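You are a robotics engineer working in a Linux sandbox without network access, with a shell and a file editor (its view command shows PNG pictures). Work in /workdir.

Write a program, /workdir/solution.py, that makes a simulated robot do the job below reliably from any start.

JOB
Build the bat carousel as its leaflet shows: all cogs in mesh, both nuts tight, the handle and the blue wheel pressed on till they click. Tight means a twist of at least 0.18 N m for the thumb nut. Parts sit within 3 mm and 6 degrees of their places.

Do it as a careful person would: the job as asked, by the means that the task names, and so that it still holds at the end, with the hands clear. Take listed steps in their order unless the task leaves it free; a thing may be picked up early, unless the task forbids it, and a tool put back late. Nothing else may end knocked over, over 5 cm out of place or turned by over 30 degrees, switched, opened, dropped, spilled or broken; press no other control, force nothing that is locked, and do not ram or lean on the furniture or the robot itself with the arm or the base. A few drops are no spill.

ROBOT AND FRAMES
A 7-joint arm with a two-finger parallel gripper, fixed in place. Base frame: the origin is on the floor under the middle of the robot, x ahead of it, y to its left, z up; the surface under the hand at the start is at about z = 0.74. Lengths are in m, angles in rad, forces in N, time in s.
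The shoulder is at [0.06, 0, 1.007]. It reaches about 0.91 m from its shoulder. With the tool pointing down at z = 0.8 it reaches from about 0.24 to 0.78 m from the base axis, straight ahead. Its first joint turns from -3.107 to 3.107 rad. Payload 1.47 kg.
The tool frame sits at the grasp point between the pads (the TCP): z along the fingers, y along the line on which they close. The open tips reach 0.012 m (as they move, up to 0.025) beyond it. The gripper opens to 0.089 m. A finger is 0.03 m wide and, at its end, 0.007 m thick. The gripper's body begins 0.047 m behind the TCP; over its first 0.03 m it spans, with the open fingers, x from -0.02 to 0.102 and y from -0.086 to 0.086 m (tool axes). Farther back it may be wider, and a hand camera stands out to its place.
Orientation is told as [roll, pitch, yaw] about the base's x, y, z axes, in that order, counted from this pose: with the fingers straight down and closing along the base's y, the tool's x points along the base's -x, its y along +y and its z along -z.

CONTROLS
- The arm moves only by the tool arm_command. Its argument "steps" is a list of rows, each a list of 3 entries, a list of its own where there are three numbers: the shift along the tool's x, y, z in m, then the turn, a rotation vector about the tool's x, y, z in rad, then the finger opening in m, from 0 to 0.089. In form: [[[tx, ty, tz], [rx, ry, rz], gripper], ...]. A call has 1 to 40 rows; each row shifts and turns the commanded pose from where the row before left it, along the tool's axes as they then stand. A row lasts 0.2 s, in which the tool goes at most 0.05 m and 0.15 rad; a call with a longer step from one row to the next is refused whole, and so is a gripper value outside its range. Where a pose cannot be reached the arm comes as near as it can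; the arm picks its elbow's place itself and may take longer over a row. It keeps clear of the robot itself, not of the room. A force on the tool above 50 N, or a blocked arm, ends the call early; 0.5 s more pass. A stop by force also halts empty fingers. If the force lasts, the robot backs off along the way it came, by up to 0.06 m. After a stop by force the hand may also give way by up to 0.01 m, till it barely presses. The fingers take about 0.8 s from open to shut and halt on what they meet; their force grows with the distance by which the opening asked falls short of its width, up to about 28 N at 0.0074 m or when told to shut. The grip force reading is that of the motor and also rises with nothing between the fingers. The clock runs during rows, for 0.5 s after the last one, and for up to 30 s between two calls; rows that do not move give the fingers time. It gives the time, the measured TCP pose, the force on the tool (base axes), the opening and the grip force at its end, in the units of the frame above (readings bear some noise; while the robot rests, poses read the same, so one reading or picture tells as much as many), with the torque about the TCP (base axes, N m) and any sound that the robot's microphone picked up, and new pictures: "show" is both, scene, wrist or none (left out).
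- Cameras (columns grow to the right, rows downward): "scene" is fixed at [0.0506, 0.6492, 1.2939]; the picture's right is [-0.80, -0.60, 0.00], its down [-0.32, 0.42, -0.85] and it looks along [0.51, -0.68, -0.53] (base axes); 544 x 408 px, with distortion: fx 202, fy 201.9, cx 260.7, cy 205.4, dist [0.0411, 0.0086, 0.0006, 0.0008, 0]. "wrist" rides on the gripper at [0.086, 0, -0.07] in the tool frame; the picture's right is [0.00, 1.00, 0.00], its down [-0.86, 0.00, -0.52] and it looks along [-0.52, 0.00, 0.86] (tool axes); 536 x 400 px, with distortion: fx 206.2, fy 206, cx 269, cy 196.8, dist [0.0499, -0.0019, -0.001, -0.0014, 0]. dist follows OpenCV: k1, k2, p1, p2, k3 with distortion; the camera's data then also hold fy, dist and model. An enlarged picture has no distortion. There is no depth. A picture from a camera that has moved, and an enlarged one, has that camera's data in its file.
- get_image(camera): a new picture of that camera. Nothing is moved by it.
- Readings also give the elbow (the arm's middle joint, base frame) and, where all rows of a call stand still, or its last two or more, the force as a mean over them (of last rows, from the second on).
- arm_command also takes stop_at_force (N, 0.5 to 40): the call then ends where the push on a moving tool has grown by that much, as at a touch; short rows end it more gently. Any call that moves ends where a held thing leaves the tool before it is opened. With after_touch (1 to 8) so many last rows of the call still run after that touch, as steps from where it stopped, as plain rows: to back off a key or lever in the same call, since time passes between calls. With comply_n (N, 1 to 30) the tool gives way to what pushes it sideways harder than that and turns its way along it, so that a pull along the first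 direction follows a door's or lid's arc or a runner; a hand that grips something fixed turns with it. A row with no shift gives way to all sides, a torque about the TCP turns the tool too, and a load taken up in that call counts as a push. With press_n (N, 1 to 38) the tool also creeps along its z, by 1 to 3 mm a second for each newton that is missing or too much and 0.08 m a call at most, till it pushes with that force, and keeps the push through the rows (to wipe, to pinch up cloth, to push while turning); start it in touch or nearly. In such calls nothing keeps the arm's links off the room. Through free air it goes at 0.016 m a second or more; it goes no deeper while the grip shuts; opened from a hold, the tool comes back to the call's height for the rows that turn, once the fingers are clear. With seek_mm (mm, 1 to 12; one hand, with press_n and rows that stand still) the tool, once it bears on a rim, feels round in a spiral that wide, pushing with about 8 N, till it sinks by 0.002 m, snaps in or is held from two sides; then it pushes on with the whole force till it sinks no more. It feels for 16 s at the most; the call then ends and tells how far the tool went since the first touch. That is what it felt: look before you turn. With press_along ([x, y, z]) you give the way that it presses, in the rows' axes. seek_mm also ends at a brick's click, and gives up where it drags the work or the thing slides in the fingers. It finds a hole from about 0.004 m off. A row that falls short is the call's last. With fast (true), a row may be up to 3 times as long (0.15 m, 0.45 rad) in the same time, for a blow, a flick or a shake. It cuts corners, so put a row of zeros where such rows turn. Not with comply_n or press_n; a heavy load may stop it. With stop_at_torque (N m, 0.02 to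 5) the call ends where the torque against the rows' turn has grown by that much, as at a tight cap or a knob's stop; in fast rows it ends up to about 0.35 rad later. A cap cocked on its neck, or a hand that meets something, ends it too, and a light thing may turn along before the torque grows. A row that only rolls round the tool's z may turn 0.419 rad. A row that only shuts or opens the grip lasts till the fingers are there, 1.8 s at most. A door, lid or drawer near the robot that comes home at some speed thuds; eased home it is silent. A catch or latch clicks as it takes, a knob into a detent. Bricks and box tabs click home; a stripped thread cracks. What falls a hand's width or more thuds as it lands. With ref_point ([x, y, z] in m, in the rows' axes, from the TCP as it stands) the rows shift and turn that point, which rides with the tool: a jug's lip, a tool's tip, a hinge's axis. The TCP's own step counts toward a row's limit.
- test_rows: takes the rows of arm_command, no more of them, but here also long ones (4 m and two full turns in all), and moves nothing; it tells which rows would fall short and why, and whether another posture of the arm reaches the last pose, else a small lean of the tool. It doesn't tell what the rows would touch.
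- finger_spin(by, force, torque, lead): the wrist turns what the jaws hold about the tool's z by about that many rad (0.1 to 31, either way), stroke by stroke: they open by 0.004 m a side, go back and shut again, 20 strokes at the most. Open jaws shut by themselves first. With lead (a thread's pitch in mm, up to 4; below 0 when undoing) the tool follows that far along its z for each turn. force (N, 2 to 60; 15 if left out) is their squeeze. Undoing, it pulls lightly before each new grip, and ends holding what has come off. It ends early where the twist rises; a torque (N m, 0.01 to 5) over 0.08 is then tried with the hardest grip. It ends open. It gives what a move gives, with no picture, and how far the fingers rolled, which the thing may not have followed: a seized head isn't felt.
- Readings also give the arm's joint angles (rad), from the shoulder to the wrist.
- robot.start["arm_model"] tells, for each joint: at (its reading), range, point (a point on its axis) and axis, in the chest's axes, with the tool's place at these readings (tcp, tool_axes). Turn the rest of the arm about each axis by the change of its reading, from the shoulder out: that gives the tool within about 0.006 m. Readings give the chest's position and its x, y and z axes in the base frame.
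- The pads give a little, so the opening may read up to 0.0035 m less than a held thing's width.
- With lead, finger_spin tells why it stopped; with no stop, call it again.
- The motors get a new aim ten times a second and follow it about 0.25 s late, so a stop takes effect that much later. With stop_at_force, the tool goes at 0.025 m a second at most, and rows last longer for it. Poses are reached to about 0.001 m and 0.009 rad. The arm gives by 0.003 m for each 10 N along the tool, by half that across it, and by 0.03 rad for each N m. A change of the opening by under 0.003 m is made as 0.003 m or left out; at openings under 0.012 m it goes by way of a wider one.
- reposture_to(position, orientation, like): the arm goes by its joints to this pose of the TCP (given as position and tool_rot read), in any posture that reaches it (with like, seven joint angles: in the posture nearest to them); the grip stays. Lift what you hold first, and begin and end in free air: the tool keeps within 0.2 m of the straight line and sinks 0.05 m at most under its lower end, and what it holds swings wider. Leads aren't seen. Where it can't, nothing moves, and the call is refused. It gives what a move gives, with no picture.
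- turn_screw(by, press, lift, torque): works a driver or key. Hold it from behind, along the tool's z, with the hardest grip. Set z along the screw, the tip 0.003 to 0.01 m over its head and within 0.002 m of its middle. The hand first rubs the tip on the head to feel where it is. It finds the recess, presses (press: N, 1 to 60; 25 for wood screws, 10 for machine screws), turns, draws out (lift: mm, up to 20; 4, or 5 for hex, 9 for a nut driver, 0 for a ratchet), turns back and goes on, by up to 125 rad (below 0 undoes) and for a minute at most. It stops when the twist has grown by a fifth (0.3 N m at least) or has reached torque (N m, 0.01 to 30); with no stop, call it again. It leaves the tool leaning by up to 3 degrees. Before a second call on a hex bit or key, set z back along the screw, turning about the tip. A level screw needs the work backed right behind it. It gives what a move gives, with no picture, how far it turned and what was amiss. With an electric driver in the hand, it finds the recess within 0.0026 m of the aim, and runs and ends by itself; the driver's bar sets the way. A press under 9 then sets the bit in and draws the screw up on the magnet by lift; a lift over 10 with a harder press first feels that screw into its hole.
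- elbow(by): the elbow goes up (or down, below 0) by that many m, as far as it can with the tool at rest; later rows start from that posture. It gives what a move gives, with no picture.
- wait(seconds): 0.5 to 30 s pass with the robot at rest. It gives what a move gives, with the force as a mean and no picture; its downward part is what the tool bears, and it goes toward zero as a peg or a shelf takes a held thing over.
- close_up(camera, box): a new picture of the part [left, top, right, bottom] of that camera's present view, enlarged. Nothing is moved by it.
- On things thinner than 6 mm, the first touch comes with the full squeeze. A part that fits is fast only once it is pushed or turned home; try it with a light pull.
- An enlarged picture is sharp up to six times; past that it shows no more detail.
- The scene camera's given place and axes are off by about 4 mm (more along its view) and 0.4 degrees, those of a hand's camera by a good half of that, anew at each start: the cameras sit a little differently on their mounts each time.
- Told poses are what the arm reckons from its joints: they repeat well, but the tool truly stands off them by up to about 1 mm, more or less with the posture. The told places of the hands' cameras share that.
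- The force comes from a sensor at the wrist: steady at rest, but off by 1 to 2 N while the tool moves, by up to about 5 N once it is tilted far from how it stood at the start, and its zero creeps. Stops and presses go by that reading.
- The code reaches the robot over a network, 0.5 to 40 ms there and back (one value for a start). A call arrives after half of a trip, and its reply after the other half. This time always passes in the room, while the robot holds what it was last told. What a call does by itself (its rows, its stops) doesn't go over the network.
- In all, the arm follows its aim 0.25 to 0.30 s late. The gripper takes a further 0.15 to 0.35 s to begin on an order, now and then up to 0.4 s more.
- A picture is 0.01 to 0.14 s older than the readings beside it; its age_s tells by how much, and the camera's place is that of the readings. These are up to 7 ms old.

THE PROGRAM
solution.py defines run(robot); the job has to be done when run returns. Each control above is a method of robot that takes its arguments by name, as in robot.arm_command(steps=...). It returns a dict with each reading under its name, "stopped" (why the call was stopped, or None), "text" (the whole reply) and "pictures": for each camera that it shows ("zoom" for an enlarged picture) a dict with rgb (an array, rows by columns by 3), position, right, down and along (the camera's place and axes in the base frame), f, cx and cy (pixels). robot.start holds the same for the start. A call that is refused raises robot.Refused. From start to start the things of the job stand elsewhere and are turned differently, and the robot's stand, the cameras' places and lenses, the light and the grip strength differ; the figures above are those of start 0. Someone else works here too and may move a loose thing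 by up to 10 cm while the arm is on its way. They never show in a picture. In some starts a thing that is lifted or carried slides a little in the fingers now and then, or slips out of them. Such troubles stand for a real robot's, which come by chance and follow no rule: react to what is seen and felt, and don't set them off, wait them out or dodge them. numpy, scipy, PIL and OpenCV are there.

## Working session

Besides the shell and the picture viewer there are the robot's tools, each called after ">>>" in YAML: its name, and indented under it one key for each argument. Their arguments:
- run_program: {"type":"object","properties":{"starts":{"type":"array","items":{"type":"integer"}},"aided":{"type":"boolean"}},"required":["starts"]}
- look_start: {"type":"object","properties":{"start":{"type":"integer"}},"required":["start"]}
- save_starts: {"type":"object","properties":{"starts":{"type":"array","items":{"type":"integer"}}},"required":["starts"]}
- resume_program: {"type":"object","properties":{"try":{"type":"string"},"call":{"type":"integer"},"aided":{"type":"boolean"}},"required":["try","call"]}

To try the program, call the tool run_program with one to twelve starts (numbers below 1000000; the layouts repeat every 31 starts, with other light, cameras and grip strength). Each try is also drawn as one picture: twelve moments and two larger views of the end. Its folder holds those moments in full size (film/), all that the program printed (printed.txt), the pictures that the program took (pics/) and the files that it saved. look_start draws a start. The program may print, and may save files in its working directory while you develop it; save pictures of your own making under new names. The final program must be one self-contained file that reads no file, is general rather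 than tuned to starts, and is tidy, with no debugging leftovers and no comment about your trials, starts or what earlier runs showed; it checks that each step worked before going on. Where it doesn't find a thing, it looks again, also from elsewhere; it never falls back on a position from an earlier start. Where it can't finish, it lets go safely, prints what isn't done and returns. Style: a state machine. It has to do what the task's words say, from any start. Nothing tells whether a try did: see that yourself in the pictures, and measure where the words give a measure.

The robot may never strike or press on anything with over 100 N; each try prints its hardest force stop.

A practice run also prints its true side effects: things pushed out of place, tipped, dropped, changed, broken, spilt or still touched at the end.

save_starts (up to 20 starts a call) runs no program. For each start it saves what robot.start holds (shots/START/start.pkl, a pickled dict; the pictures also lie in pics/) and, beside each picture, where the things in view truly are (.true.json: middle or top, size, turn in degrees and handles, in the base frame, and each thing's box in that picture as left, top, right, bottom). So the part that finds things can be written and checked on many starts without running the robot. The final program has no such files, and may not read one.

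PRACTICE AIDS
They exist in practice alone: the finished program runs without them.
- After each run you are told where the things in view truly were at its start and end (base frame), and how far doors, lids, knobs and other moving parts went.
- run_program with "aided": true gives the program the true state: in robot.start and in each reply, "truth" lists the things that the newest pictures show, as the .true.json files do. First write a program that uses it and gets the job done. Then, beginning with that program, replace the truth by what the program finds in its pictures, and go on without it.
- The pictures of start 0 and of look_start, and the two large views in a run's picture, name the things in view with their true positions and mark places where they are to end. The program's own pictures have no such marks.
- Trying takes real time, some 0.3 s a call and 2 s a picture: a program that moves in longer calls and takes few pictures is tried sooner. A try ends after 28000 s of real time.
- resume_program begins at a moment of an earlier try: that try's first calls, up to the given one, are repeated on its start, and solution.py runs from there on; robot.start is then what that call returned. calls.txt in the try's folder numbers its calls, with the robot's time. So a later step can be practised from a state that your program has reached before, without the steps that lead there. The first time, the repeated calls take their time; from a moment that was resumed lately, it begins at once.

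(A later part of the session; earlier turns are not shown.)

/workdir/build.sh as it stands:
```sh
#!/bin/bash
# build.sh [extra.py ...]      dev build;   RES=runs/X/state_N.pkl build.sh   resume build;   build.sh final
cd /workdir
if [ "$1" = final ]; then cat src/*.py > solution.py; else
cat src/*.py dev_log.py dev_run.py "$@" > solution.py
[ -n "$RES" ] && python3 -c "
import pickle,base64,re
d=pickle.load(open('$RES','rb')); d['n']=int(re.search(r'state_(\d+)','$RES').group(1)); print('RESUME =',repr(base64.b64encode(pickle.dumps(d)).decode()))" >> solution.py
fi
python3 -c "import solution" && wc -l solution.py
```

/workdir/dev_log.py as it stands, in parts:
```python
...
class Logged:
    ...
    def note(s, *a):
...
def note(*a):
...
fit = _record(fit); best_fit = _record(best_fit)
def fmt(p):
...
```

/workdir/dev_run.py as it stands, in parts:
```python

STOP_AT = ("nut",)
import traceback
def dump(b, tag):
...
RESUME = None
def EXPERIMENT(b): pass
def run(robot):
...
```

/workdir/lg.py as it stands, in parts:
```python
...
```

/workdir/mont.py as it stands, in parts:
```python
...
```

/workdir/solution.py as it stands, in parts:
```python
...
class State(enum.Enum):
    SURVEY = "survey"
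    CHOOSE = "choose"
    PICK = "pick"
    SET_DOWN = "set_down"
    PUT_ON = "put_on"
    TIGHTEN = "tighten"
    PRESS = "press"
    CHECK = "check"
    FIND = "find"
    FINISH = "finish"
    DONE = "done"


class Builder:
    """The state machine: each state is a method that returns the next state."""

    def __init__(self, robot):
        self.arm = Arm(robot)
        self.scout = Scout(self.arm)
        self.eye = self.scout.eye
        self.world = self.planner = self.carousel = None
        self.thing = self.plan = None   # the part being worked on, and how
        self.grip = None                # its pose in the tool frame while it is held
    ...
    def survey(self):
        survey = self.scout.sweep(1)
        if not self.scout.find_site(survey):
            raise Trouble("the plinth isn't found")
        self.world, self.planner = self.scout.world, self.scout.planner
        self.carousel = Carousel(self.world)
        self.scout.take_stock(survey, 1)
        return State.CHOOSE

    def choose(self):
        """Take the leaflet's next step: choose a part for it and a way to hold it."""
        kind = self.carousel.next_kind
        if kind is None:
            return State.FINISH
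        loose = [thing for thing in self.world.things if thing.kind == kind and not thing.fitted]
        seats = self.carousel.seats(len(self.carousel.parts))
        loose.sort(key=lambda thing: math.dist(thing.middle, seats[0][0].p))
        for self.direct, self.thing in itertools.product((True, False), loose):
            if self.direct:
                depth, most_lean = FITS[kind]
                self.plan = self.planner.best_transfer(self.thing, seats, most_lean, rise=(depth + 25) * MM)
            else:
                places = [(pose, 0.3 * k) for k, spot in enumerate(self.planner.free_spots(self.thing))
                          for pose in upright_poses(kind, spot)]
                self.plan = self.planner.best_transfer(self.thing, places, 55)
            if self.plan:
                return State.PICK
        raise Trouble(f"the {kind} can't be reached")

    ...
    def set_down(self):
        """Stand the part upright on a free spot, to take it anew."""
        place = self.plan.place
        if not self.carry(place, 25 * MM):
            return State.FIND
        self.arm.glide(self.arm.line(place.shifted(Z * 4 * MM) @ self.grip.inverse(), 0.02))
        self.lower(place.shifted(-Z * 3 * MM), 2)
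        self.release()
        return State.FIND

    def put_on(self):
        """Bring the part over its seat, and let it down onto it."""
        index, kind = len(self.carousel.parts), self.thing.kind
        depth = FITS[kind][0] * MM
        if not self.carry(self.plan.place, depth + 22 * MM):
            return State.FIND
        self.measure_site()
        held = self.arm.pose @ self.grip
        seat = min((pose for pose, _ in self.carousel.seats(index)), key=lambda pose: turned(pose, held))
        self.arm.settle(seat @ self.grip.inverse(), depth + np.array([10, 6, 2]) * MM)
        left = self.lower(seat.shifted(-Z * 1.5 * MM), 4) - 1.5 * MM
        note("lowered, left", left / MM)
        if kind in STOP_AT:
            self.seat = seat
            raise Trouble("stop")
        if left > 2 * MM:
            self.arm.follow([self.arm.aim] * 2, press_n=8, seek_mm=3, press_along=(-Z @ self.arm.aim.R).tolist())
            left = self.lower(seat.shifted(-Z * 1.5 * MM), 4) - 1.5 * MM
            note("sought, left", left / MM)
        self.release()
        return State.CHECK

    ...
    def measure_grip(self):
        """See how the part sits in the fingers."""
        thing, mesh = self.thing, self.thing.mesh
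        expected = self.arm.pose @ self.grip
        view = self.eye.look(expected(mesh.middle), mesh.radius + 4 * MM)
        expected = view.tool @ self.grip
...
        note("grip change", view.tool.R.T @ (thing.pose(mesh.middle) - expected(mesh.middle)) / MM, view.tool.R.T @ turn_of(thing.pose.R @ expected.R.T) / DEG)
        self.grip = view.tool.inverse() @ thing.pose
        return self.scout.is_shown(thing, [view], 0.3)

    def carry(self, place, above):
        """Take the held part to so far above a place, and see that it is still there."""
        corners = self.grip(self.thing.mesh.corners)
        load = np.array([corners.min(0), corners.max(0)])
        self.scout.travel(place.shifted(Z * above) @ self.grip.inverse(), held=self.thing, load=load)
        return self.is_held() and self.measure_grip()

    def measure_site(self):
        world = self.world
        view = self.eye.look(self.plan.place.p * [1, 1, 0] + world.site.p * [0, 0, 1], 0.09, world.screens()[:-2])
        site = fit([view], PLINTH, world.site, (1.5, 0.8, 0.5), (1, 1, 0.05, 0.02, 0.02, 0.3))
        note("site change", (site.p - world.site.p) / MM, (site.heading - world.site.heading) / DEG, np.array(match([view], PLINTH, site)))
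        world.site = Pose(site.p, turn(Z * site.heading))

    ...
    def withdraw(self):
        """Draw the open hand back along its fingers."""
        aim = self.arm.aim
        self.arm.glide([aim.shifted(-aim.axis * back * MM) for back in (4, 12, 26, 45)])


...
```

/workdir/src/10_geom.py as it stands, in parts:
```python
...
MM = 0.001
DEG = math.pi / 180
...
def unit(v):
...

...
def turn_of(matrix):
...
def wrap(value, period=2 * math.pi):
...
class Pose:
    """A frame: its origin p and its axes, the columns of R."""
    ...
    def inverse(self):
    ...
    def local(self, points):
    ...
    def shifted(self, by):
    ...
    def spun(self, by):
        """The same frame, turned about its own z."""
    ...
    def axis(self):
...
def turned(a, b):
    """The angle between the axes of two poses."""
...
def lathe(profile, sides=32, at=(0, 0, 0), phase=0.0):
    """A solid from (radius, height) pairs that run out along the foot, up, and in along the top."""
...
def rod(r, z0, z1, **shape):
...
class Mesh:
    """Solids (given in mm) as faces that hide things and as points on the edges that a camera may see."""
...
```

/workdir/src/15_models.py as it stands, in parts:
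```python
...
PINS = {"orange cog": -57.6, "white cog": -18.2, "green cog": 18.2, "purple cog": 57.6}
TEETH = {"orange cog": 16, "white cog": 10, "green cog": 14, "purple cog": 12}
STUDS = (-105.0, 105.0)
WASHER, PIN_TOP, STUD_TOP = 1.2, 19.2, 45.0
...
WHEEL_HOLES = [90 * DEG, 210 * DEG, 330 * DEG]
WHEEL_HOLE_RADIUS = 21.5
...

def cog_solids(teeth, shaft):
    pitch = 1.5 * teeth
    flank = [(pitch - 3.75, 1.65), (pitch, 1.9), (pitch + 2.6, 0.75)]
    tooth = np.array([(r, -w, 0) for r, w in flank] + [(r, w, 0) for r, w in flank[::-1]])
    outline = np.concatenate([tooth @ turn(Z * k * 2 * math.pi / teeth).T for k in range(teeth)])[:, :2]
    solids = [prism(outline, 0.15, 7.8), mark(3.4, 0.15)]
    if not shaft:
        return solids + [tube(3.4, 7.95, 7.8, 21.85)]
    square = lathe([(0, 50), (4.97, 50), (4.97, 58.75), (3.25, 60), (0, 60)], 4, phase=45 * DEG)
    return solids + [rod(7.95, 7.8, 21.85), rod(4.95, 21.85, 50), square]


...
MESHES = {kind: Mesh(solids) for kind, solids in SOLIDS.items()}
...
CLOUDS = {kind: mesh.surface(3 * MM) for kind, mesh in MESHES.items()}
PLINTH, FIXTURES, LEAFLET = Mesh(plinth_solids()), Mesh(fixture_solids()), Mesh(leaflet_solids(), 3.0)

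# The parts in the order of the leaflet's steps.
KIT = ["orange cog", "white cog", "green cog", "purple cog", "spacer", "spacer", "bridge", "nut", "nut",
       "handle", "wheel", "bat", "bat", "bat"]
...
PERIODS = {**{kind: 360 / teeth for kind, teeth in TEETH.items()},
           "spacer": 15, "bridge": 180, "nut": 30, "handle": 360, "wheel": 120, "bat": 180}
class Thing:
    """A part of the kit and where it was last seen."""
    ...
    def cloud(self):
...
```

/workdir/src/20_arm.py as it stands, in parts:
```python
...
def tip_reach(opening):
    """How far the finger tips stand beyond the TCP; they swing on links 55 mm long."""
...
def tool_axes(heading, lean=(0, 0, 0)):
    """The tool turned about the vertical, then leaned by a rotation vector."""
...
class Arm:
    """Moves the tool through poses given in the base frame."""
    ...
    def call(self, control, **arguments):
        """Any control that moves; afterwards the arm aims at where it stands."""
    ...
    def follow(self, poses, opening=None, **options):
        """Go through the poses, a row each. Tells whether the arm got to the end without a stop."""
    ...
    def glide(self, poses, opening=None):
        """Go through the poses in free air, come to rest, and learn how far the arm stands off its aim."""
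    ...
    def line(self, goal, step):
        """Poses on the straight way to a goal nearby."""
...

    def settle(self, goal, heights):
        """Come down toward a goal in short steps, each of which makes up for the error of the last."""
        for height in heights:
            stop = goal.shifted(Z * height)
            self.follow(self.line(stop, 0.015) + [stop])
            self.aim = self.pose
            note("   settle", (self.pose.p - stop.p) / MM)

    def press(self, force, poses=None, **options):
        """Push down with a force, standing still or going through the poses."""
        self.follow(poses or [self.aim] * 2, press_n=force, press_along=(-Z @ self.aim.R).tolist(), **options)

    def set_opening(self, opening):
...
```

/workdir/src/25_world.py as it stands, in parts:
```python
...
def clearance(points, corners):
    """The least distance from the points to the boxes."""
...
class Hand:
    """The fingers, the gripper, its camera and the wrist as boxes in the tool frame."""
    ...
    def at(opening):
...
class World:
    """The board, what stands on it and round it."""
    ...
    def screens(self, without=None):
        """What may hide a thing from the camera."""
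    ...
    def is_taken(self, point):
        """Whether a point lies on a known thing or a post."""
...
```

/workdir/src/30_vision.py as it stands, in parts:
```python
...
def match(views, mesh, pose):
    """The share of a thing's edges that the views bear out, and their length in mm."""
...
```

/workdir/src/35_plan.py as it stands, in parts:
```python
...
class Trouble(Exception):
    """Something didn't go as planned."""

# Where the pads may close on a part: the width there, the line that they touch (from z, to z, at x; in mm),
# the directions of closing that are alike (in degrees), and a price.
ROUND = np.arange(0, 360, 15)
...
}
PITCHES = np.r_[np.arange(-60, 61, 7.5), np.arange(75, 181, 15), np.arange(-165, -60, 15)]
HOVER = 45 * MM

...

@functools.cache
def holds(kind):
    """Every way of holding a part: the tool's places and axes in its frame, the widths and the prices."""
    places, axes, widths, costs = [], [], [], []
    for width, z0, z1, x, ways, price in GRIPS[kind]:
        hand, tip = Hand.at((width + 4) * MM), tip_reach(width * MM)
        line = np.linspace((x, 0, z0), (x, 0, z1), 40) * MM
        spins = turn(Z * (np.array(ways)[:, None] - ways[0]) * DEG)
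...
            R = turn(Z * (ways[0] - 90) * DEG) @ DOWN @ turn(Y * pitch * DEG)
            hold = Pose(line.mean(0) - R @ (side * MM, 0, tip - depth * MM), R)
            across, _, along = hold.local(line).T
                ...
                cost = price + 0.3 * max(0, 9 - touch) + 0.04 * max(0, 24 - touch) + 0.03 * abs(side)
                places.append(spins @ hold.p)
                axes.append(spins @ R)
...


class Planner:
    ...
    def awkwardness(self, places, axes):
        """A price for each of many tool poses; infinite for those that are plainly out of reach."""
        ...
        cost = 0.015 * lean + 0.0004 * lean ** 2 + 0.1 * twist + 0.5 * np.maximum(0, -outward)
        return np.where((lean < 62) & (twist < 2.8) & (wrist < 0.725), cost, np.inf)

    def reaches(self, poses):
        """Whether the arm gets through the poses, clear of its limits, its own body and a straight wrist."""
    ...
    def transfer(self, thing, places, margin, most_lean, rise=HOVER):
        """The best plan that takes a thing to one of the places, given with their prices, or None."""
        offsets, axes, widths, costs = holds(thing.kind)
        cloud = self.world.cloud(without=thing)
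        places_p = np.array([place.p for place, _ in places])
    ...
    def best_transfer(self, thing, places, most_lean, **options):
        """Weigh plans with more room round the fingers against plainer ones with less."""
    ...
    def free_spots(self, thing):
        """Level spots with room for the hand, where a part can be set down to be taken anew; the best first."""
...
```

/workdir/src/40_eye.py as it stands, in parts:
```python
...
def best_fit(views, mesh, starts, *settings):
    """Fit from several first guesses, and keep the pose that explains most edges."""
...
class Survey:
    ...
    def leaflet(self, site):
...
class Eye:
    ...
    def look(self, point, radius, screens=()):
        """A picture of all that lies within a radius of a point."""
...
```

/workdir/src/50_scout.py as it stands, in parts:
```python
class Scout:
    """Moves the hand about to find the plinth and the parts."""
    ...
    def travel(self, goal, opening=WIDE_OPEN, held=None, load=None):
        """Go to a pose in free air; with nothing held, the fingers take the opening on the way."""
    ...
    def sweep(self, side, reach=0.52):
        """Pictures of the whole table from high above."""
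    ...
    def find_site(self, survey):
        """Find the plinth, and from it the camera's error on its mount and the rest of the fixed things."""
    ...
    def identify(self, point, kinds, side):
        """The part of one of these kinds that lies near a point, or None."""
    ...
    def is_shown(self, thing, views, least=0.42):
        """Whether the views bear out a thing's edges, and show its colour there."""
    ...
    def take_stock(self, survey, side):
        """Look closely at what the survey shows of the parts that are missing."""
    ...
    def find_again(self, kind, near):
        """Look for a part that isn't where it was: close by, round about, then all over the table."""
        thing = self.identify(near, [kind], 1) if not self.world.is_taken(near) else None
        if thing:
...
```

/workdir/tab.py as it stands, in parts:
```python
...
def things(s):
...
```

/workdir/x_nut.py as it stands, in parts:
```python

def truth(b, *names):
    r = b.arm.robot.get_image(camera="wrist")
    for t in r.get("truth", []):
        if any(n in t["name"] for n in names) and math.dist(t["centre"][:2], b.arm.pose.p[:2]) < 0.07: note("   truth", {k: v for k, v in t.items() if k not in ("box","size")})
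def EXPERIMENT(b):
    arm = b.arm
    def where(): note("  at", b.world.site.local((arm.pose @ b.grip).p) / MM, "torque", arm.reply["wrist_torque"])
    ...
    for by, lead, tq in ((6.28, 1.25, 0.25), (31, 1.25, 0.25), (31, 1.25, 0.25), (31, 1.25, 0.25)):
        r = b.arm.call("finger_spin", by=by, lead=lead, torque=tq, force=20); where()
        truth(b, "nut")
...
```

```bash
cd /workdir
python3 - <<'EOF'
import re
def sub(p,a,b,n=1):
    s=open(p).read(); assert a in s,(p,a); open(p,'w').write(s.replace(a,b) if n==0 else s.replace(a,b,n))
s=open('src/20_arm.py').read(); i=s.index('    def settle('); j=s.index('    def press('); open('src/20_arm.py','w').write(s[:i]+s[j:])
sub('src/15_models.py','''def cog_solids(teeth, shaft):''','''def square_solid():
    return lathe([(0, 50), (4.97, 50), (4.97, 58.75), (3.25, 60), (0, 60)], 4, phase=45 * DEG)


def cog_solids(teeth, shaft):''')
sub('src/15_models.py','''    square = lathe([(0, 50), (4.97, 50), (4.97, 58.75), (3.25, 60), (0, 60)], 4, phase=45 * DEG)
    return solids + [rod(7.95, 7.8, 21.85), rod(4.95, 21.85, 50), square]''','''    return solids + [rod(7.95, 7.8, 21.85), rod(4.95, 21.85, 50), square_solid()]''')
sub('src/15_models.py','''
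# The parts in the order''','''SQUARE = Mesh([square_solid()], 0.5)
SHAFTS = {"handle": "orange cog", "wheel": "purple cog"}

# The parts in the order''')
sub('src/40_eye.py','''@functools.cache
def attitudes(''','''def squared(views, kind, pose):
    """The same pose; for a cog with a shaft, turned by whole teeth till its square top matches too."""
    if kind not in SHAFTS.values():
        return pose
    poses = [pose.spun(wrap(k * PERIODS[kind], 90) * DEG) for k in range(TEETH[kind] // 4)]
    tops = [fit(views, SQUARE, start, (1, 0.5), (0.5, 0.5, 0.5, 0.1, 0.1, 0.1)) for start in poses]
    scores = [match(views, SQUARE, top)[0] for top in tops]
    note("   square", np.array(scores))
    return poses[np.argmax(scores)]


@functools.cache
def attitudes(''')
sub('src/35_plan.py','''        for pitch, depth, side in itertools.product(PITCHES, np.arange(-4, 30, 1.5), (0,) if kind == "nut" else (-10, 0, 10)):''','''        for pitch, depth, side in itertools.product(PITCHES, np.arange(-4, 30, 1.5), (-10, 0, 10)):
            if pitch == 0 and side and kind in ("nut", "handle", "wheel"):
                continue''')
EOF
cat > src/60_seats.py <<'EOF'


# ---------------------------------------------------------------- where the parts go

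FLIP = Pose(R=turn(X * math.pi))
# For each part: how far it slides onto its seat, and how much of that is left once it bears on its thread
# or its catch, in mm; and how far the hand may lean as it is put on, in degrees.
FITS = {"orange cog": (18, 0, 31), "white cog": (18, 0, 31), "green cog": (18, 0, 31), "purple cog": (18, 0, 31),
        "spacer": (45, 0, 24), "bridge": (36.2, 0, 16), "nut": (12, 7.5, 1),
        "handle": (10, 3, 1), "wheel": (10, 3, 1), "bat": (12, 0, 31)}
SPACER_HEIGHT, BRIDGE_TOP, SHAFT_SHOULDER, BAT_FOOT = 25.0, 33.0, 50.0, 26.0


class Carousel:
    """The parts that have been put on, and the seats of the next one."""

    def __init__(self, world):
        self.world, self.parts = world, []

    @property
    def next_kind(self):
        return KIT[len(self.parts)] if len(self.parts) < len(KIT) else None

    def all_of(self, kind):
        return [part for part in self.parts if part.kind == kind]

    def base(self, kind):
        """The turning part that a part meshes with or sits on, if any."""
        if kind in TEETH:
            return self.parts[-1] if self.parts else None
        return next(iter(self.all_of({**SHAFTS, "bat": "wheel"}.get(kind))), None)

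    def move(self, site):
        """The plinth has play in its guides, and takes all its parts along."""
        for part in self.parts:
            part.pose = site @ self.world.site.inverse() @ part.pose
        self.world.site = site

    def turn(self, base, pose):
        for bat in self.all_of("bat") if base.kind == "wheel" else ():
            bat.pose = pose @ base.pose.inverse() @ bat.pose
        base.pose = pose

    def upright(self, x, z, heading=0.0):
        return (self.world.site @ Pose((x * MM, 0, z * MM))).spun(heading)

    def heading(self, thing):
        return (self.world.site.inverse() @ thing.pose).heading

    def seats(self, kind):
        """The poses in which the next part may sit, each with a price."""
        base = self.base(kind)
        if kind == "orange cog":
            return [(self.upright(PINS[kind], WASHER, k * math.pi / 8), 0.4 * (k % 4 > 0)) for k in range(16)]
        if kind in TEETH:
            offset = wrap(self.heading(base), 2 * math.pi / TEETH[base.kind]) * TEETH[base.kind]
            headings = math.pi + (math.pi - offset + 2 * math.pi * np.arange(TEETH[kind])) / TEETH[kind]
            return [(self.upright(PINS[kind], WASHER, heading), 0) for heading in headings]
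        if kind == "bridge":
            return [(self.upright(0, SPACER_HEIGHT, heading), 0) for heading in (0, math.pi)]
        if kind in SHAFTS:
            shoulder = Pose(base.pose.p + Z * SHAFT_SHOULDER * MM, self.world.site.R)
            headings = self.heading(base) + np.arange(4) * math.pi / 2
            return [(shoulder.spun(a), math.cos(a) + 1 if kind == "handle" else 0) for a in headings]
        if kind == "bat":
            holes = [base.pose.spun(a) @ Pose(np.array([WHEEL_HOLE_RADIUS, 0, BAT_FOOT]) * MM) for a in WHEEL_HOLES]
            poses = [hole.spun(way * math.pi / 2) for hole in holes for way in (-1, 1)]
        else:
            height = BRIDGE_TOP if kind == "nut" else 0
            poses = [pose for x in STUDS for pose in upright_poses(kind, self.upright(x, height).p)]
        return [(pose, 0) for pose in poses
                if all(math.dist(pose.p[:2], part.pose.p[:2]) > 15 * MM for part in self.all_of(kind))]


def upright_poses(kind, foot):
    """The poses in which a part stands upright on a spot."""
    poses = [Pose(foot).spun(a * DEG) for a in ROUND]
    if kind == "spacer":
        poses += [pose.shifted(Z * SPACER_HEIGHT * MM) @ FLIP for pose in poses]
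    return poses
EOF
cat > src/70_job.py <<'EOF'


# ---------------------------------------------------------------- the job

class State(enum.Enum):
    SURVEY = "survey"
    CHOOSE = "choose"
    PICK = "pick"
    SET_DOWN = "set_down"
    PUT_ON = "put_on"
    TIGHTEN = "tighten"
    PRESS = "press"
    CHECK = "check"
    FIND = "find"
    FINISH = "finish"
    DONE = "done"


class Builder:
    """The state machine: each state is a method that returns the next state."""

    def __init__(self, robot):
        self.arm = Arm(robot)
        self.scout = Scout(self.arm)
        self.eye = self.scout.eye
        self.world = self.planner = self.carousel = None
        self.thing = self.plan = None   # the part being worked on, and how
        self.grip = None                # its pose in the tool frame while it is held
        self.seat = None                # where it is to end
        self.direct = False             # whether the plan ends on the part's seat

    def run(self, state=State.SURVEY):
        while state is not State.DONE:
            state = getattr(self, state.value)()

    # -- states

    def survey(self):
        survey = self.scout.sweep(1)
        if not self.scout.find_site(survey):
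            raise Trouble("the plinth isn't found")
        self.world, self.planner = self.scout.world, self.scout.planner
        self.carousel = Carousel(self.world)
        self.scout.take_stock(survey, 1)
        return State.CHOOSE

    def choose(self):
        """Take the leaflet's next step: choose a part for it and a way to hold it."""
        kind = self.carousel.next_kind
        if kind is None:
            return State.FINISH
        loose = [thing for thing in self.world.things if thing.kind == kind and not thing.fitted]
        if not loose:
            self.thing = None
            return State.FIND
        seats = self.carousel.seats(kind)
        loose.sort(key=lambda thing: math.dist(thing.middle, seats[0][0].p))
        for self.direct, self.thing in itertools.product((True, False), loose):
            if self.direct:
                depth, _, most_lean = FITS[kind]
                self.plan = self.planner.best_transfer(self.thing, seats, most_lean, rise=(depth + 25) * MM)
            else:
                places = [(pose, 0.3 * k) for k, spot in enumerate(self.planner.free_spots(self.thing))
                          for pose in upright_poses(kind, spot)]
                self.plan = self.planner.best_transfer(self.thing, places, 55)
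            if self.plan:
                return State.PICK
        raise Trouble(f"the {kind} can't be reached")

    def pick(self):
        thing, plan = self.thing, self.plan
        tool = thing.pose @ plan.hold
        self.scout.travel(tool.shifted(-tool.axis * HOVER), plan.opening)
        view = self.eye.look(thing.middle, thing.mesh.radius + 6 * MM, self.world.screens(thing))
        seen = Thing(thing.kind, fit([view], thing.mesh, thing.pose, (2, 1, 0.5), (2, 2, 0.1, 0.5, 0.5, 4)))
        if not self.scout.is_shown(seen, [view]):
            return State.FIND
        thing.pose = seen.pose
        tool = thing.pose @ plan.hold
        self.arm.glide(self.arm.line(tool.shifted(-tool.axis * 0.03), 0.02))
        if not self.arm.follow(self.arm.line(tool, 3 * MM) + [tool] * 2, stop_at_force=5):
            self.withdraw()
            return State.FIND
        self.grip = self.arm.pose.inverse() @ thing.pose
        self.grip.p[1] -= (self.arm.pose.inverse() @ thing.pose @ plan.hold).p[1]
        self.arm.set_opening(max(0, plan.width - 12 * MM))
        if self.is_held():
            self.arm.glide([self.arm.aim.shifted(Z * rise * MM) for rise in (3, 8, 15, 30, 50)])
        if not (self.is_held() and self.measure_grip()):
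            self.withdraw()
            return State.FIND
        return State.PUT_ON if self.direct else State.SET_DOWN

    def set_down(self):
        """Stand the part upright on a free spot, to take it anew."""
        place = self.plan.place
        if not self.carry(place, 25 * MM):
            return State.FIND
        self.arm.glide(self.arm.line(place.shifted(Z * 4 * MM) @ self.grip.inverse(), 0.02))
        self.lower(place.p[2] - 3 * MM, 2)
        self.release()
        thing = self.thing
        view = self.eye.look(thing.middle, thing.mesh.radius + 6 * MM, self.world.screens(thing))
        thing.pose = fit([view], thing.mesh, place, (3, 2, 1, 0.5), (2, 2, 0.1, 0.1, 0.1, 6))
        return State.CHOOSE if self.scout.is_shown(thing, [view]) else State.FIND

    def put_on(self):
        """Bring the part over its seat, and let it down onto it."""
        kind = self.thing.kind
        depth, rest = np.array(FITS[kind][:2]) * MM
        if not self.carry(self.plan.place, depth + 28 * MM):
            return State.FIND
        self.measure_base()
        held = self.arm.pose @ self.grip
        self.seat = min((pose for pose, _ in self.carousel.seats(kind)),
                        key=lambda pose: turned(pose, held) + 100 * math.dist(pose.p[:2], held.p[:2]))
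        self.arm.glide(self.arm.line(self.seat.shifted(Z * (depth + 8 * MM)) @ self.grip.inverse(), 0.02))
        self.arm.follow(self.arm.line(self.seat.shifted(Z * (depth + 3 * MM)) @ self.grip.inverse(), 0.02))
        if kind in STOP_AT:
            raise Trouble("stop")
        if not self.slide_on(self.seat.p[2] + rest):
            raise Trouble("stuck")
        if kind == "nut":
            return State.TIGHTEN
        if kind in SHAFTS:
            return State.PRESS
        self.release()
        return State.CHECK

    def tighten(self):
        """Spin the nut down its stud till the twist is well over what the leaflet asks."""
        arm, thing = self.arm, self.thing
        arm.press(6, [arm.aim] * 4)
        thing.pose, self.grip = arm.pose @ self.grip, None
        arm.set_opening(self.plan.width + 8 * MM)
        for _ in range(5):
            arm.call("finger_spin", by=31, lead=1.25, torque=0.26, force=20)
            if "torque asked" in (arm.reply["stopped"] or ""):
                break
        arm.opening = arm.gap
        thing.pose = self.seat
        self.withdraw()
        return State.CHECK

    def press(self):
        raise Trouble("stop")

    def check(self):
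        thing = self.thing
        view = self.eye.look(thing.middle, thing.mesh.radius + 6 * MM, self.world.screens(thing))
        starts = [thing.pose.spun(a * DEG) for a in ((0, 10, 20) if thing.kind == "nut" else (0,))]
        thing.pose = best_fit([view], thing.mesh, starts, (2, 1, 0.5), (0.5, 0.5, 2, 1, 1, 6))
        if not self.scout.is_shown(thing, [view]):
            raise Trouble("not on")
        thing.fitted = True
        self.carousel.parts.append(thing)
        return State.CHOOSE

    def find(self):
        self.grip = None
        if self.thing:
            self.world.things.remove(self.thing)
        self.scout.find_again(self.carousel.next_kind, self.thing and self.thing.middle)
        return State.CHOOSE

    def finish(self):
        return State.DONE

    # -- moves that the states share

    def is_held(self):
        return -5 * MM < self.arm.gap - self.plan.width < 3 * MM and self.arm.gap > 1.2 * MM

    def measure_grip(self):
        """See how the part sits in the fingers."""
        thing, mesh = self.thing, self.thing.mesh
        expected = self.arm.pose @ self.grip
        view = self.eye.look(expected(mesh.middle), mesh.radius + 4 * MM)
        expected = view.tool @ self.grip
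        thing.pose = fit([view], mesh, expected, (3, 1.5, 0.8, 0.5), (1, 0.5, 0.1, 2, 4, 5), view.tool.R)
        note("grip change", view.tool.R.T @ (thing.pose(mesh.middle) - expected(mesh.middle)) / MM, view.tool.R.T @ turn_of(thing.pose.R @ expected.R.T) / DEG)
        self.grip = view.tool.inverse() @ thing.pose
        return self.scout.is_shown(thing, [view], 0.3)

    def carry(self, place, above):
        """Take the held part to so far above a place, and see that it is still there."""
        corners = self.grip(self.thing.mesh.corners)
        load = np.array([corners.min(0), corners.max(0)])
        self.scout.travel(place.shifted(Z * above) @ self.grip.inverse(), held=self.thing, load=load)
        return self.is_held() and self.measure_grip()

    def measure_base(self):
        """See where the plinth stands now, and how the part is turned that the held one has to meet."""
        world, base = self.world, self.carousel.base(self.thing.kind)
        view = self.eye.look(self.plan.place.p * [1, 1, 0] + world.site.p * [0, 0, 1], 0.09, world.screens()[:-2])
        site = fit([view], PLINTH, world.site, (1.5, 0.8, 0.5), (1, 1, 0.05, 0.02, 0.02, 0.3))
        note("site change", (site.p - world.site.p) / MM, (site.heading - world.site.heading) / DEG, np.array(match([view], PLINTH, site)))
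        self.carousel.move(Pose(site.p, turn(Z * site.heading)))
        if base:
            view = self.eye.look(base.middle, base.mesh.radius + 3 * MM, world.screens(base))
            starts = [base.pose.spun(a * DEG) for a in range(-14, 15, 7)]
            pose = best_fit([view], base.mesh, starts, (1.5, 0.8, 0.5), (0.5, 0.5, 0.1, 0.3, 0.3, 5))
            note("base change", (pose.p - base.pose.p) / MM, (pose.heading - base.pose.heading) / DEG, np.array(match([view], base.mesh, pose)))
            self.carousel.turn(base, squared([view], base.kind, pose))

    def lower(self, level, force):
        """Let the held part down toward a level till it bears on something. Returns the height left."""
        goal = self.arm.aim.shifted(Z * (level - (self.arm.aim @ self.grip).p[2]))
        self.arm.follow(self.arm.line(goal, 1.25 * MM) + [goal], stop_at_force=force)
        self.thing.pose = self.arm.pose @ self.grip
        return self.thing.pose.p[2] - level

    def slide_on(self, level):
        """Let the held part down onto its pin, stud or hole; where it bears on a rim, feel for the way in."""
        left = self.lower(level - 1.5 * MM, 4)
        note("lowered, left", left / MM - 1.5)
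        while left > 3.5 * MM:
            self.arm.press(8, seek_mm=3)
            before, left = left, self.lower(level - 1.5 * MM, 4)
            note("sought, left", left / MM - 1.5)
            if left > max(before - MM, 3.5 * MM):
                return False
        return True

    def release(self):
        self.thing.pose, self.grip = self.arm.pose @ self.grip, None
        self.arm.set_opening(self.plan.width + 6 * MM)
        self.withdraw()

    def withdraw(self):
        """Draw the open hand back along its fingers."""
        aim = self.arm.aim
        self.arm.glide([aim.shifted(-aim.axis * back * MM) for back in (4, 12, 26, 45)])


def run(robot):
    Builder(robot).run()
EOF
python3 - <<'EOF'
def sub(p,a,b,n=1):
    s=open(p).read(); assert a in s,(p,a); open(p,'w').write(s.replace(a,b) if n==0 else s.replace(a,b,n))
sub('src/50_scout.py','''        thing = self.identify(near, [kind], 1) if not self.world.is_taken(near) else None''','''        near = self.world.site.p if near is None else near
        thing = self.identify(near, [kind], 1) if not self.world.is_taken(near) else None''')
sub('dev_run.py','STOP_AT = ("nut",)','STOP_AT = ()')
sub('dev_run.py','def EXPERIMENT(b): pass','''def truth(b, *names):
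    r = b.arm.robot.get_image(camera="wrist")
    for t in r.get("truth", []):
        if any(n in t["name"] for n in names) and math.dist(t["centre"][:2], b.arm.pose.p[:2]) < 0.09: note("   truth", t["name"], np.round(b.world.site.local(t["centre"]) / MM, 1), "yaw", t.get("yaw"), "tilt", t.get("tilt"))
def where(b): note("  at", fmt(b.world.site.inverse() @ b.arm.pose @ b.grip), "torque", b.arm.reply["wrist_torque"])
def EXPERIMENT(b): pass''')
EOF
cat > x_press.py <<'EOF'
STOP_AT = ("handle",)
def EXPERIMENT(b):
    arm = b.arm
    truth(b, "handle", "orange"); where(b)
    b.lower(b.seat.p[2] - 2 * MM, 4); where(b)
    arm.press(8, seek_mm=3); where(b); truth(b, "handle", "orange")
    for f in (12, 18, 25, 32, 38):
        arm.press(f, [arm.aim] * 5); where(b); truth(b, "handle")
        if "click" in arm.reply["text"]: note(arm.reply["text"], list(arm.reply))
    arm.follow([arm.aim.shifted(Z * k * MM) for k in range(1, 16)], stop_at_force=40); where(b); truth(b, "handle")
EOF
RES=runs/015_start0/state_0233.pkl ./build.sh x_press.py
```

```text
1754 solution.py
```

>>> resume_program:
  try: "015_start0"
  call: 233
  aided: true

```text
start 0: the program ran to its end; ended at 929 s after 58 calls; force stops 0; side effects: none; picture: runs/019_start0/film.png
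truly, at the start (base frame, m): orange cog middle [0.683, 0.315, 0.776], turned 32.0 degrees; white cog middle [0.381, 0.181, 0.751], turned -121.0 degrees; green cog middle [0.497, 0.354, 0.751], turned -109.0 degrees; purple cog middle [0.74, -0.011, 0.779], turned 132.0 degrees; spacer pillar middle [0.738, 0.233, 0.761], turned -136.0 degrees; spacer pillar middle [0.714, 0.046, 0.761], turned 85.0 degrees; bridge bar middle [0.668, -0.03, 0.763], turned -90.0 degrees; flying bat middle [0.693, -0.19, 0.772], turned -90.0 degrees; flying bat middle [0.693, -0.322, 0.772], turned -90.0 degrees; thumb nut middle [0.483, -0.342, 0.756], turned -102.0 degrees; thumb nut middle [0.46, -0.215, 0.751], turned 88.0 degrees; winding handle middle [0.751, -0.173, 0.757], turned 3.0 degrees; bat wheel middle [0.564, -0.258, 0.768], turned -70.0 degrees; carousel plinth middle [0.543, -0.03, 0.782], turned -90.0 degrees; bat carousel board middle [0.618, -0.03, 0.75], turned -90.0 degrees
truly, at the end (base frame, m): orange cog middle [0.543, 0.028, 0.802], turned 22.0 degrees; white cog middle [0.543, -0.012, 0.783], turned 180.0 degrees; green cog middle [0.544, -0.048, 0.783], turned -141.0 degrees; purple cog middle [0.544, -0.087, 0.802], turned 134.0 degrees; spacer pillar middle [0.543, 0.075, 0.783], turned 164.0 degrees; bridge bar middle [0.544, -0.03, 0.8], turned -90.0 degrees; thumb nut middle [0.543, 0.075, 0.811], turned 160.0 degrees; bat wheel middle [0.564, -0.258, 0.768], turned -70.0 degrees; carousel plinth middle [0.543, -0.03, 0.782], turned -90.0 degrees; bat carousel board middle [0.618, -0.03, 0.75], turned -90.0 degrees; bat carousel leaflet middle [0.898, -0.032, 0.873], turned -90.0 degrees
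TROUBLE the handle can't be reached
parts 9 cpu 5
```

```bash
cd /workdir && python3 lg.py 019 -c; ls runs/019_start0/*.pkl
```

```text
== choose (call 233) nut direct=True w27 open41 cost 0.66 lean 0->0 tip [0.  0.  2.8] cpu 0.7
== pick nut (after call 233)
  shown nut [312.1 -62.5 -21.5] tilt 0.1 head 77.7 0.90/138 pic 235
grip change [0.12 0.14 0.05] [ 0.15  0.45 -1.51]
  shown nut [312.3 -62.1 28.5] tilt 0.3 head 79.7 0.80/126 pic 240
== put_on nut (after call 240)
grip change [-0.01  0.03  0.04] [-0.22 -0.22 -0.15]
  shown nut [105.1 0.6 72.7] tilt 0.3 head 89.3 0.78/126 pic 242
site change [ 0.52 -0.78  0.02] 0.04 [  0.59 459.51]
   #246 arm {n9, saf: 4, sum: [-0.0, -0.0, 9.0], g: 14.9} -> [0.5456, -0.1349, 0.8444] F [-1.0, -0.2, -0.3] gap 0.0268 stopped in row 6: FORCE
lowered, left 4.87
   #247 arm {n2, press_n: 8, seek_mm: 3, sum: [0.0, 0.0, 0.0], g: 14.9} -> [0.5438, -0.1352, 0.8394] F [-0.5, -0.5, -0.3] gap 0.026 went [-0.002, -0.0003, -0.0045] | stopped in row 2: it sank and bears again, or is held from two sides; the 
sought, left -0.13
== tighten nut (after call 248)
   #253 finger_spin {by: 31, lead: 1.25, torque: 0.26, force: 20} -> [0.5442, -0.1346, 0.8325] F [-1.6, -0.7, -0.5] gap 0.0391 fingers rolled: 2.583 | strokes: 3 | stopped: the twist at the wrist rose to the torque asked for
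== check nut (after call 254)
  shown nut [105.0 -1.0 33.5] tilt 0.4 head 84.0 0.91/128 pic 255
== choose (call 255) nut direct=False w27 open41 cost 4.84 lean 8->45 tip [-10.25  -2.75  12.84] cpu 0.6
== pick nut (after call 255)
  shown nut [184.1 -80.3 -24.4] tilt 45.0 head 85.6 0.64/125 pic 257
grip change [-0.76  0.09  0.01] [-0.07 -3.67  0.58]
  shown nut [184.2 -80.4 25.0] tilt 41.4 head 84.8 0.83/102 pic 262
== set_down nut (after call 262)
grip change [-0.02 -0.07  0.02] [ 0.26 -0.21  0.39]
  shown nut [-219.7 9.8 3.9] tilt 0.3 head 178.5 0.75/101 pic 264
   #266 arm {n7, saf: 2, sum: [4.5, 0.1, 5.2], g: 14.9} -> [0.5506, 0.1961, 0.7805] F [-1.3, -0.6, 0.3] gap 0.026 stopped in row 5: FORCE
  shown nut [-218.3 11.0 -21.7] tilt 0.0 head 176.3 0.83/125 pic 269
== choose (call 269) nut direct=True w27 open41 cost 0.66 lean 0->0 tip [0.  0.  2.8] cpu 0.0
== pick nut (after call 269)
  shown nut [-219.0 10.8 -21.8] tilt 0.1 head 173.1 0.87/138 pic 271
grip change [0.11 0.09 0.04] [0.03 0.33 1.25]
  shown nut [-219.3 11.1 29.1] tilt 0.3 head 171.8 0.77/127 pic 276
== put_on nut (after call 276)
grip change [-0.02  0.01  0.04] [0.14 0.04 0.47]
  shown nut [-104.6 -0.1 72.3] tilt 0.1 head 179.1 0.80/120 pic 278
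site change [1.04 0.53 0.01] -0.31 [  0.6  466.46]
   #282 arm {n9, saf: 4, sum: [0.0, -0.0, 9.0], g: 14.9} -> [0.5444, 0.0756, 0.8432] F [-1.3, -0.4, 0.0] gap 0.0256 stopped in row 6: FORCE
lowered, left 4.44
   #283 arm {n2, press_n: 8, seek_mm: 3, sum: [0.0, 0.0, 0.0], g: 14.9} -> [0.5425, 0.0747, 0.8383] F [-1.2, -0.2, 0.5] gap 0.0256 went [-0.0024, -0.0012, -0.0048] | stopped in row 2: it sank and bears again, or is held from two sides; the 
sought, left -0.47
== tighten nut (after call 284)
   #289 finger_spin {by: 31, lead: 1.25, torque: 0.26, force: 20} -> [0.5427, 0.0746, 0.8303] F [-1.6, -0.4, -1.0] gap 0.04 fingers rolled: 2.583 | strokes: 3 | stopped: the twist at the wrist rose to the torque asked for
== check nut (after call 290)
  shown nut [-104.4 -1.3 32.6] tilt 0.6 head -170.3 0.87/128 pic 291
TROUBLE the handle can't be reached

runs/019_start0/state_0233.pkl
runs/019_start0/state_0255.pkl
runs/019_start0/state_0269.pkl
runs/019_start0/state_0291.pkl
```

```bash
cd /workdir && cat > st.py <<'EOF'
from vt import *
class Fake:
    def __init__(s, start): s.start = start
def note(*a): print(*a)
def fmt(p): return f'[{p.p[0]/MM:.1f} {p.p[1]/MM:.1f} {p.p[2]/MM:.1f}] tilt {p.tilt/DEG:.1f} head {p.heading/DEG:.1f}'
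def state(path):
    d = pickle.load(open(path, 'rb')); b = Builder(Fake(d['start'])); b.arm.aim = Pose(*d['aim'])
    W = b.world = b.scout.world = World(Pose(*d['site'])); W.leaflet = Pose(*d['leaf']); W.clutter = d['clutter']
    for k, p, f in d['things']: W.things.append(Thing(k, Pose(*p))); W.things[-1].fitted = f
    b.planner = b.scout.planner = Planner(b.arm, W); b.carousel = Carousel(W); b.carousel.parts = [W.things[i] for i in d['parts']]
    return b
EOF
python3 - <<'EOF'
from st import *
b=state('runs/019_start0/state_0291.pkl'); W=b.world
for t in W.things:
    if not t.fitted: print(t.kind, fmt(W.site.inverse()@t.pose), (W.site.inverse()@t.pose).R.T.round(2).tolist())
print('leaflet',fmt(W.site.inverse()@W.leaflet))
t=[t for t in W.things if t.kind=='handle'][0]
off,ax,w,c=holds('handle'); print(len(c), np.unique(w,return_counts=True))
P=b.planner; cloud=W.cloud(without=t)
aw=P.awkwardness(t.pose(off),t.pose.R@ax); leans=np.arccos(-ax[:,2,2])/DEG
ok=np.isfinite(aw)&(leans<55); print(ok.sum())
import collections; C=collections.Counter()
for i in np.flatnonzero(ok):
    tool=t.pose@Pose(off[i],ax[i]); h=Hand.at(w[i]+0.0064); pts=tool(h.points)
    C[(round(w[i]*1e3),round(leans[i]),round(180-tool.tilt/DEG),'slab',clearance(W.site.local(pts),W.SLABS)>0.0012,'leaf',clearance(W.leaflet.local(pts),W.SHEET)>0.0042,'cl',clearance(tool.local(cloud),h.boxes)>0.0012,'reach',P.reaches([tool,tool.shifted(Z*.055)]))]+=1
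for k,v in sorted(C.items()): print(k,v)
EOF
grep -n "handle" runs/015_start0/log.txt | head
```

```text
wheel [228.4 18.4 -21.7] tilt 0.0 head 139.7 [[-0.76, 0.65, 0.0], [-0.65, -0.76, -0.0], [-0.0, -0.0, 1.0]]
bat [226.8 147.4 -22.5] tilt 0.0 head 179.9 [[-1.0, 0.0, -0.0], [-0.0, -1.0, -0.0], [-0.0, -0.0, 1.0]]
bat [292.9 147.1 -22.2] tilt 0.0 head 179.9 [[-1.0, 0.0, -0.0], [-0.0, -1.0, -0.0], [-0.0, -0.0, 1.0]]
bat [74.2 -54.7 -19.5] tilt 97.5 head 176.0 [[0.13, 0.02, 0.99], [-0.04, -1.0, 0.03], [0.99, -0.04, -0.13]]
handle [129.4 214.8 -12.4] tilt 90.2 head -81.1 [[0.05, -0.99, -0.1], [-0.01, 0.1, -0.99], [1.0, 0.05, -0.0]]
leaflet [-7.7 260.8 -30.9] tilt 61.5 head -0.2
7748 (array([0.02, 0.04]), array([3988, 3760]))
0
57:  NOT shown handle [306.6 -47.6 -11.0] tilt 88.1 head -43.1 0.28/408 pic 93
61:  shown handle [129.1 216.4 -12.3] tilt 90.2 head -81.1 0.69/433 pic 97
```

```bash
cd /workdir && python3 - <<'EOF'
def sub(p,a,b,n=1):
    s=open(p).read(); assert a in s,(p,a); open(p,'w').write(s.replace(a,b) if n==0 else s.replace(a,b,n))
def between(p,a,b,new):
    s=open(p).read(); i=s.index(a); j=s.index(b,i); open(p,'w').write(s[:i]+new+s[j:])
between('src/35_plan.py','# Where the pads may close','PITCHES =','''# Where the pads may close on a part: the width there, the ends of the line that they touch (x and z, in mm),
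# the direction of closing, the turns about the part's axis that are as good (in degrees), and a price.
ROUND = np.arange(0, 360, 15)
HUB, SHAFT = (15.9, (0, 8), (0, 22), Y, ROUND), (9.9, (0, 22), (0, 50), Y, ROUND)
GRIPS = {
    "orange cog": [(*SHAFT, 0), (*HUB, 0.3)],
    "purple cog": [(*SHAFT, 0), (*HUB, 0.3)],
    "white cog": [(*HUB, 0)],
    "green cog": [(*HUB, 0)],
    "spacer": [(17.9, (0, 0), (0, 25), Y, ROUND, 0)] + [(24.8, (-9, 12.5), (9, 12.5), Z * w, [0], 1) for w in (1, -1)],
    "bridge": [(21.9, (0, 0), (0, 8), Y, [0, 180], 0)],
    "nut": [(26.9, (0, 4.8), (0, 13.8), Y, ROUND[1::2], 0)] + [(13.8, (-8, 7), (8, 7), Z * w, [0], 1) for w in (1, -1)],
    "handle": [(*grip, way * w, [0], price) for w in (1, -1) for *grip, way, price in (
        (17.8, (0, 0), (0, 14), Y, 0), (38.3, (10.25, 6), (10.25, 14), X, 1),
        (13.9, (-8, 7), (8, 7), Z, 1), (29.8, (18.5, 15), (27.5, 15), Z, 1.5))],
    "wheel": [(57.5, (0, 23.2), (0, 37.8), Y, ROUND + 7.5, 0), (16, (0, 0), (0, 23), Y, ROUND, 1)],
    "bat": [(6, (0, 20), (0, 32), Y, [0, 180], 0), (6, (0, 15), (0, 29), X, [0, 180], 1.5)],
}
''')
between('src/35_plan.py','    for width, z0, z1, x, ways, price in GRIPS','                places.append','''    for width, start, end, closing, ways, price in GRIPS[kind]:
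        hand, tip = Hand.at((width + 4) * MM), tip_reach(width * MM)
        line = np.linspace(start, end, 40) @ [X, Z] * MM
        down = unit(line[0] - line[-1])
        spins = turn(Z * np.array(ways)[:, None] * DEG)
        for pitch, depth, side in itertools.product(PITCHES, np.arange(-4, 30, 1.5), (-10, 0, 10)):
            if side and not pitch and kind in CENTRED:
                continue
            R = np.c_[np.cross(closing, down), closing, down] @ turn(Y * pitch * DEG)
            hold = Pose(line.mean(0) - R @ (side * MM, 0, tip - depth * MM), R)
            across, _, along = hold.local(line).T
            touch = math.dist(start, end) * np.mean((np.abs(across) < 14 * MM) & (along < tip) & (along > tip - 33 * MM))
            if touch > 3.5 and clearance(hold.local(CLOUDS[kind]), hand.boxes) > 1.4 * MM:
                cost = price + 0.3 * max(0, 9 - touch) + 0.04 * max(0, 24 - touch) + 0.03 * abs(side)
''')
sub('src/35_plan.py','HOVER = 45 * MM','''CENTRED = ("nut", "handle", "wheel")    # these are turned or pressed along the tool's own axis
HOVER = 45 * MM''')
sub('src/35_plan.py','(lean < 62)','(lean < 68)')
open('src/60_seats.py','a').write('''

def side_poses(kind, spot):
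    """The poses in which a part rests on its side on a spot."""
    mesh = MESHES[kind]
    rolls = {"handle": (0, 180), "bat": (0, 180), "nut": (15,)}.get(kind, (0,))
    tilt = {"orange cog": 113, "purple cog": 107}.get(kind, 90)
    poses = []
    for roll, heading in itertools.product(rolls, ROUND[::2]):
        R = turn(Z * heading * DEG) @ turn(X * tilt * DEG) @ turn(Z * roll * DEG)
        poses.append(Pose(spot - R @ mesh.middle - Z * ((mesh.corners - mesh.middle) @ R[2]).min(), R))
    return poses
''')
between('src/70_job.py','        for self.direct, self.thing in','    def pick','''        depth, _, most_lean = FITS[kind]
        for goal, self.thing in itertools.product(("seat", "upright", "side"), loose):
            self.direct = goal == "seat"
            if self.direct:
                self.plan = self.planner.best_transfer(self.thing, seats, most_lean, rise=(depth + 30) * MM)
            else:
                self.plan = self.planner.best_transfer(self.thing, self.resting_places(goal == "upright"), 55)
            if self.plan:
                return State.PICK
        raise Trouble(f"the {kind} can't be reached")

''')
sub('src/70_job.py','''    def is_held(self):''','''    def resting_places(self, upright):
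        """Where the part may be set down, with prices; on its side, its top should face the robot."""
        kind, places = self.thing.kind, []
        for rank, spot in enumerate(self.planner.free_spots(self.thing)):
            if upright and kind != "bat":
                places += [(pose, 0.3 * rank) for pose in upright_poses(kind, spot)]
            elif not upright:
                outward = unit(spot * [1, 1, 0])
                places += [(pose, 0.3 * rank + 1 + pose.axis @ outward) for pose in side_poses(kind, spot)]
        return places

    def is_held(self):''')
sub('src/70_job.py','''        thing.pose = fit([view], thing.mesh, place, (3, 2, 1, 0.5), (2, 2, 0.1, 0.1, 0.1, 6))
        return State.CHOOSE if self.scout.is_shown(thing, [view]) else State.FIND''','''        thing.pose = fit([view], thing.mesh, place, (3, 2, 1, 0.5), (2, 2, 0.1, 0.1, 0.1, 6))
        return State.CHOOSE if abs(place.axis[2]) > 0.9 and self.scout.is_shown(thing, [view]) else State.FIND''')
sub('src/35_plan.py','''        offsets, axes, widths, costs = holds(thing.kind)
''','''        if not places:
            return None
        offsets, axes, widths, costs = holds(thing.kind)
''')
EOF
python3 - <<'EOF'
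from st import *
b=state('runs/019_start0/state_0291.pkl'); W=b.world
for k in GRIPS:
    t0=time.time(); print(k,len(holds(k)[0]),round(time.time()-t0,1))
for i in range(3):
    t0=time.time(); b.choose(); p=b.plan; a,c=b.thing.pose@p.hold,p.place@p.hold
    print(b.direct,p.width,round(p.cost,2),f'lean {180-a.tilt/DEG:.0f}->{180-c.tilt/DEG:.0f}',p.hold([0,0,tip_reach(p.width)])/MM,fmt(W.site.inverse()@p.place),round(time.time()-t0,1))
    b.thing.pose=p.place
EOF
```

```text
orange cog 18672 3.1
purple cog 18960 1.7
white cog 3024 0.6
green cog 2736 0.8
spacer 55304 1.3
bridge 2062 1.2
nut 26932 1.5
handle 12766 4.2
wheel 53280 3.6
bat 4514 0.8
False 0.0383 2.57 lean 6->0 [10.25  3.5  10.  ] [-229.7 4.9 -12.9] tilt 90.0 head 179.8 0.2
False 0.013900000000000001 2.12 lean 0->0 [-10.    6.5   7. ] [-238.5 8.0 -12.9] tilt 90.0 head -150.2 0.5
False 0.013900000000000001 2.11 lean 0->0 [-10.    6.5   7. ] [-238.5 8.0 -12.9] tilt 90.0 head -150.2 0.3
```

```bash
cd /workdir && cat > ed.py <<'EOF'
def sub(p,a,b,n=1):
    s=open(p).read(); assert a in s,(p,a); open(p,'w').write(s.replace(a,b) if n==0 else s.replace(a,b,n))
def between(p,a,b,new):
    s=open(p).read(); i=s.index(a); j=s.index(b,i) if b else len(s); open(p,'w').write(s[:i]+new+s[j:])
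EOF
python3 - <<'EOF'
from ed import *
sub('src/35_plan.py','''            if side and not pitch and kind in CENTRED:
                continue
''','')
sub('src/35_plan.py','''CENTRED = ("nut", "handle", "wheel")    # these are turned or pressed along the tool's own axis
''','')
sub('src/60_seats.py','''"nut": (12, 7.5, 1),
        "handle": (10, 3, 1), "wheel": (10, 3, 1),''','''"nut": (12, 7.5, 31),
        "handle": (10, 3, 31), "wheel": (10, 3, 31),''')
between('src/70_job.py','        for goal, self.thing in','    def pick','''        ways = (("seat", most_lean), ("upright", 55), ("seat", 55), ("side", 55))
        for (goal, lean), self.thing in itertools.product(ways, loose):
            self.direct = goal == "seat"
            if self.direct:
                self.plan = self.planner.best_transfer(self.thing, seats, lean, rise=(depth + 30) * MM)
            else:
                self.plan = self.planner.best_transfer(self.thing, self.resting_places(goal == "upright"), lean)
            if self.plan:
                return State.PICK
        raise Trouble(f"the {kind} can't be reached")

''')
EOF
python3 - <<'EOF'
from st import *
b=state('runs/019_start0/state_0291.pkl'); W=b.world
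for i in range(2):
    t0=time.time(); b.choose(); p=b.plan; a,c=b.thing.pose@p.hold,p.place@p.hold
    print(b.direct,p.width,round(p.cost,2),f'lean {180-a.tilt/DEG:.0f}->{180-c.tilt/DEG:.0f}',p.hold([0,0,tip_reach(p.width)])/MM,fmt(W.site.inverse()@p.place),round(time.time()-t0,1), 'x',a.R[:,0],c.R[:,0])
    b.thing.pose=p.place
EOF
```

```text
False 0.0383 2.57 lean 6->0 [10.25  3.5  10.  ] [-229.7 4.9 -12.9] tilt 90.0 head 179.8 4.7 x [ 0.06 -1.   -0.  ] [-1.  0.  0.]
True 0.0383 7.39 lean 45->45 [10.25 -4.6   0.45] [-57.1 0.7 51.2] tilt 0.0 head 179.7 0.5 x [ 0.71 -0.    0.71] [ 0.71 -0.   -0.71]
```

```bash
cd /workdir && python3 - <<'EOF'
import pickle,numpy as np
d=pickle.load(open('runs/019_start0/state_0291.pkl','rb'))
bats=[i for i,t in enumerate(d['things']) if t[0]=='bat']
p0,R=d['things'][bats[0]][1]; p1,_=d['things'][bats[1]][1]
d['things'][bats[2]]=('bat',(p0+(p0-p1),R),False)
pickle.dump(d,open('runs/019_start0/state_0291.pkl','wb'))
EOF
cat > x_press.py <<'EOF'
def press(b):
    arm = b.arm; thing = b.thing
    truth(b, "handle", "orange", "wheel", "purple"); where(b)
    b.release()
    view = b.eye.look(thing.middle, thing.mesh.radius + 6 * MM, b.world.screens(thing))
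    thing.pose = fit([view], thing.mesh, thing.pose, (2, 1, 0.5), (0.5, 0.5, 2, 1, 1, 6)); b.scout.is_shown(thing, [view])
    top = thing.pose((-1.5 * MM, 0, 14 * MM) if thing.kind == "handle" else (0, 0, 38 * MM))
    head = min((thing.pose.heading + k * math.pi + math.pi / 2 for k in range(2)), key=lambda h: abs(wrap(h - math.pi)))
    goal = Pose(top + Z * (tip_reach(0) + 25 * MM), tool_axes(head))
    b.scout.travel(goal, 0)
    def tipz(): note("   tip z", (arm.pose.p[2] - tip_reach(0) - b.world.site.p[2]) / MM)
    arm.follow(arm.line(goal.shifted(-Z * 30 * MM), 2 * MM), stop_at_force=4); tipz()
    for f in (10, 15, 20, 26, 32, 38):
        arm.press(f, [arm.aim] * 5); tipz()
        if "click" in arm.reply["text"]: note(arm.reply["text"], list(arm.reply))
    b.withdraw(); truth(b, "handle", "orange", "wheel", "purple")
    return State.CHECK
Builder.press = press
STOP_AT = ("wheel",)
def EXPERIMENT(b):
    arm = b.arm
    truth(b, "wheel", "purple"); where(b)
    b.lower(b.seat.p[2] - 2 * MM, 4); where(b)
EOF
RES=runs/019_start0/state_0291.pkl ./build.sh x_press.py
```

```text
1793 solution.py
```

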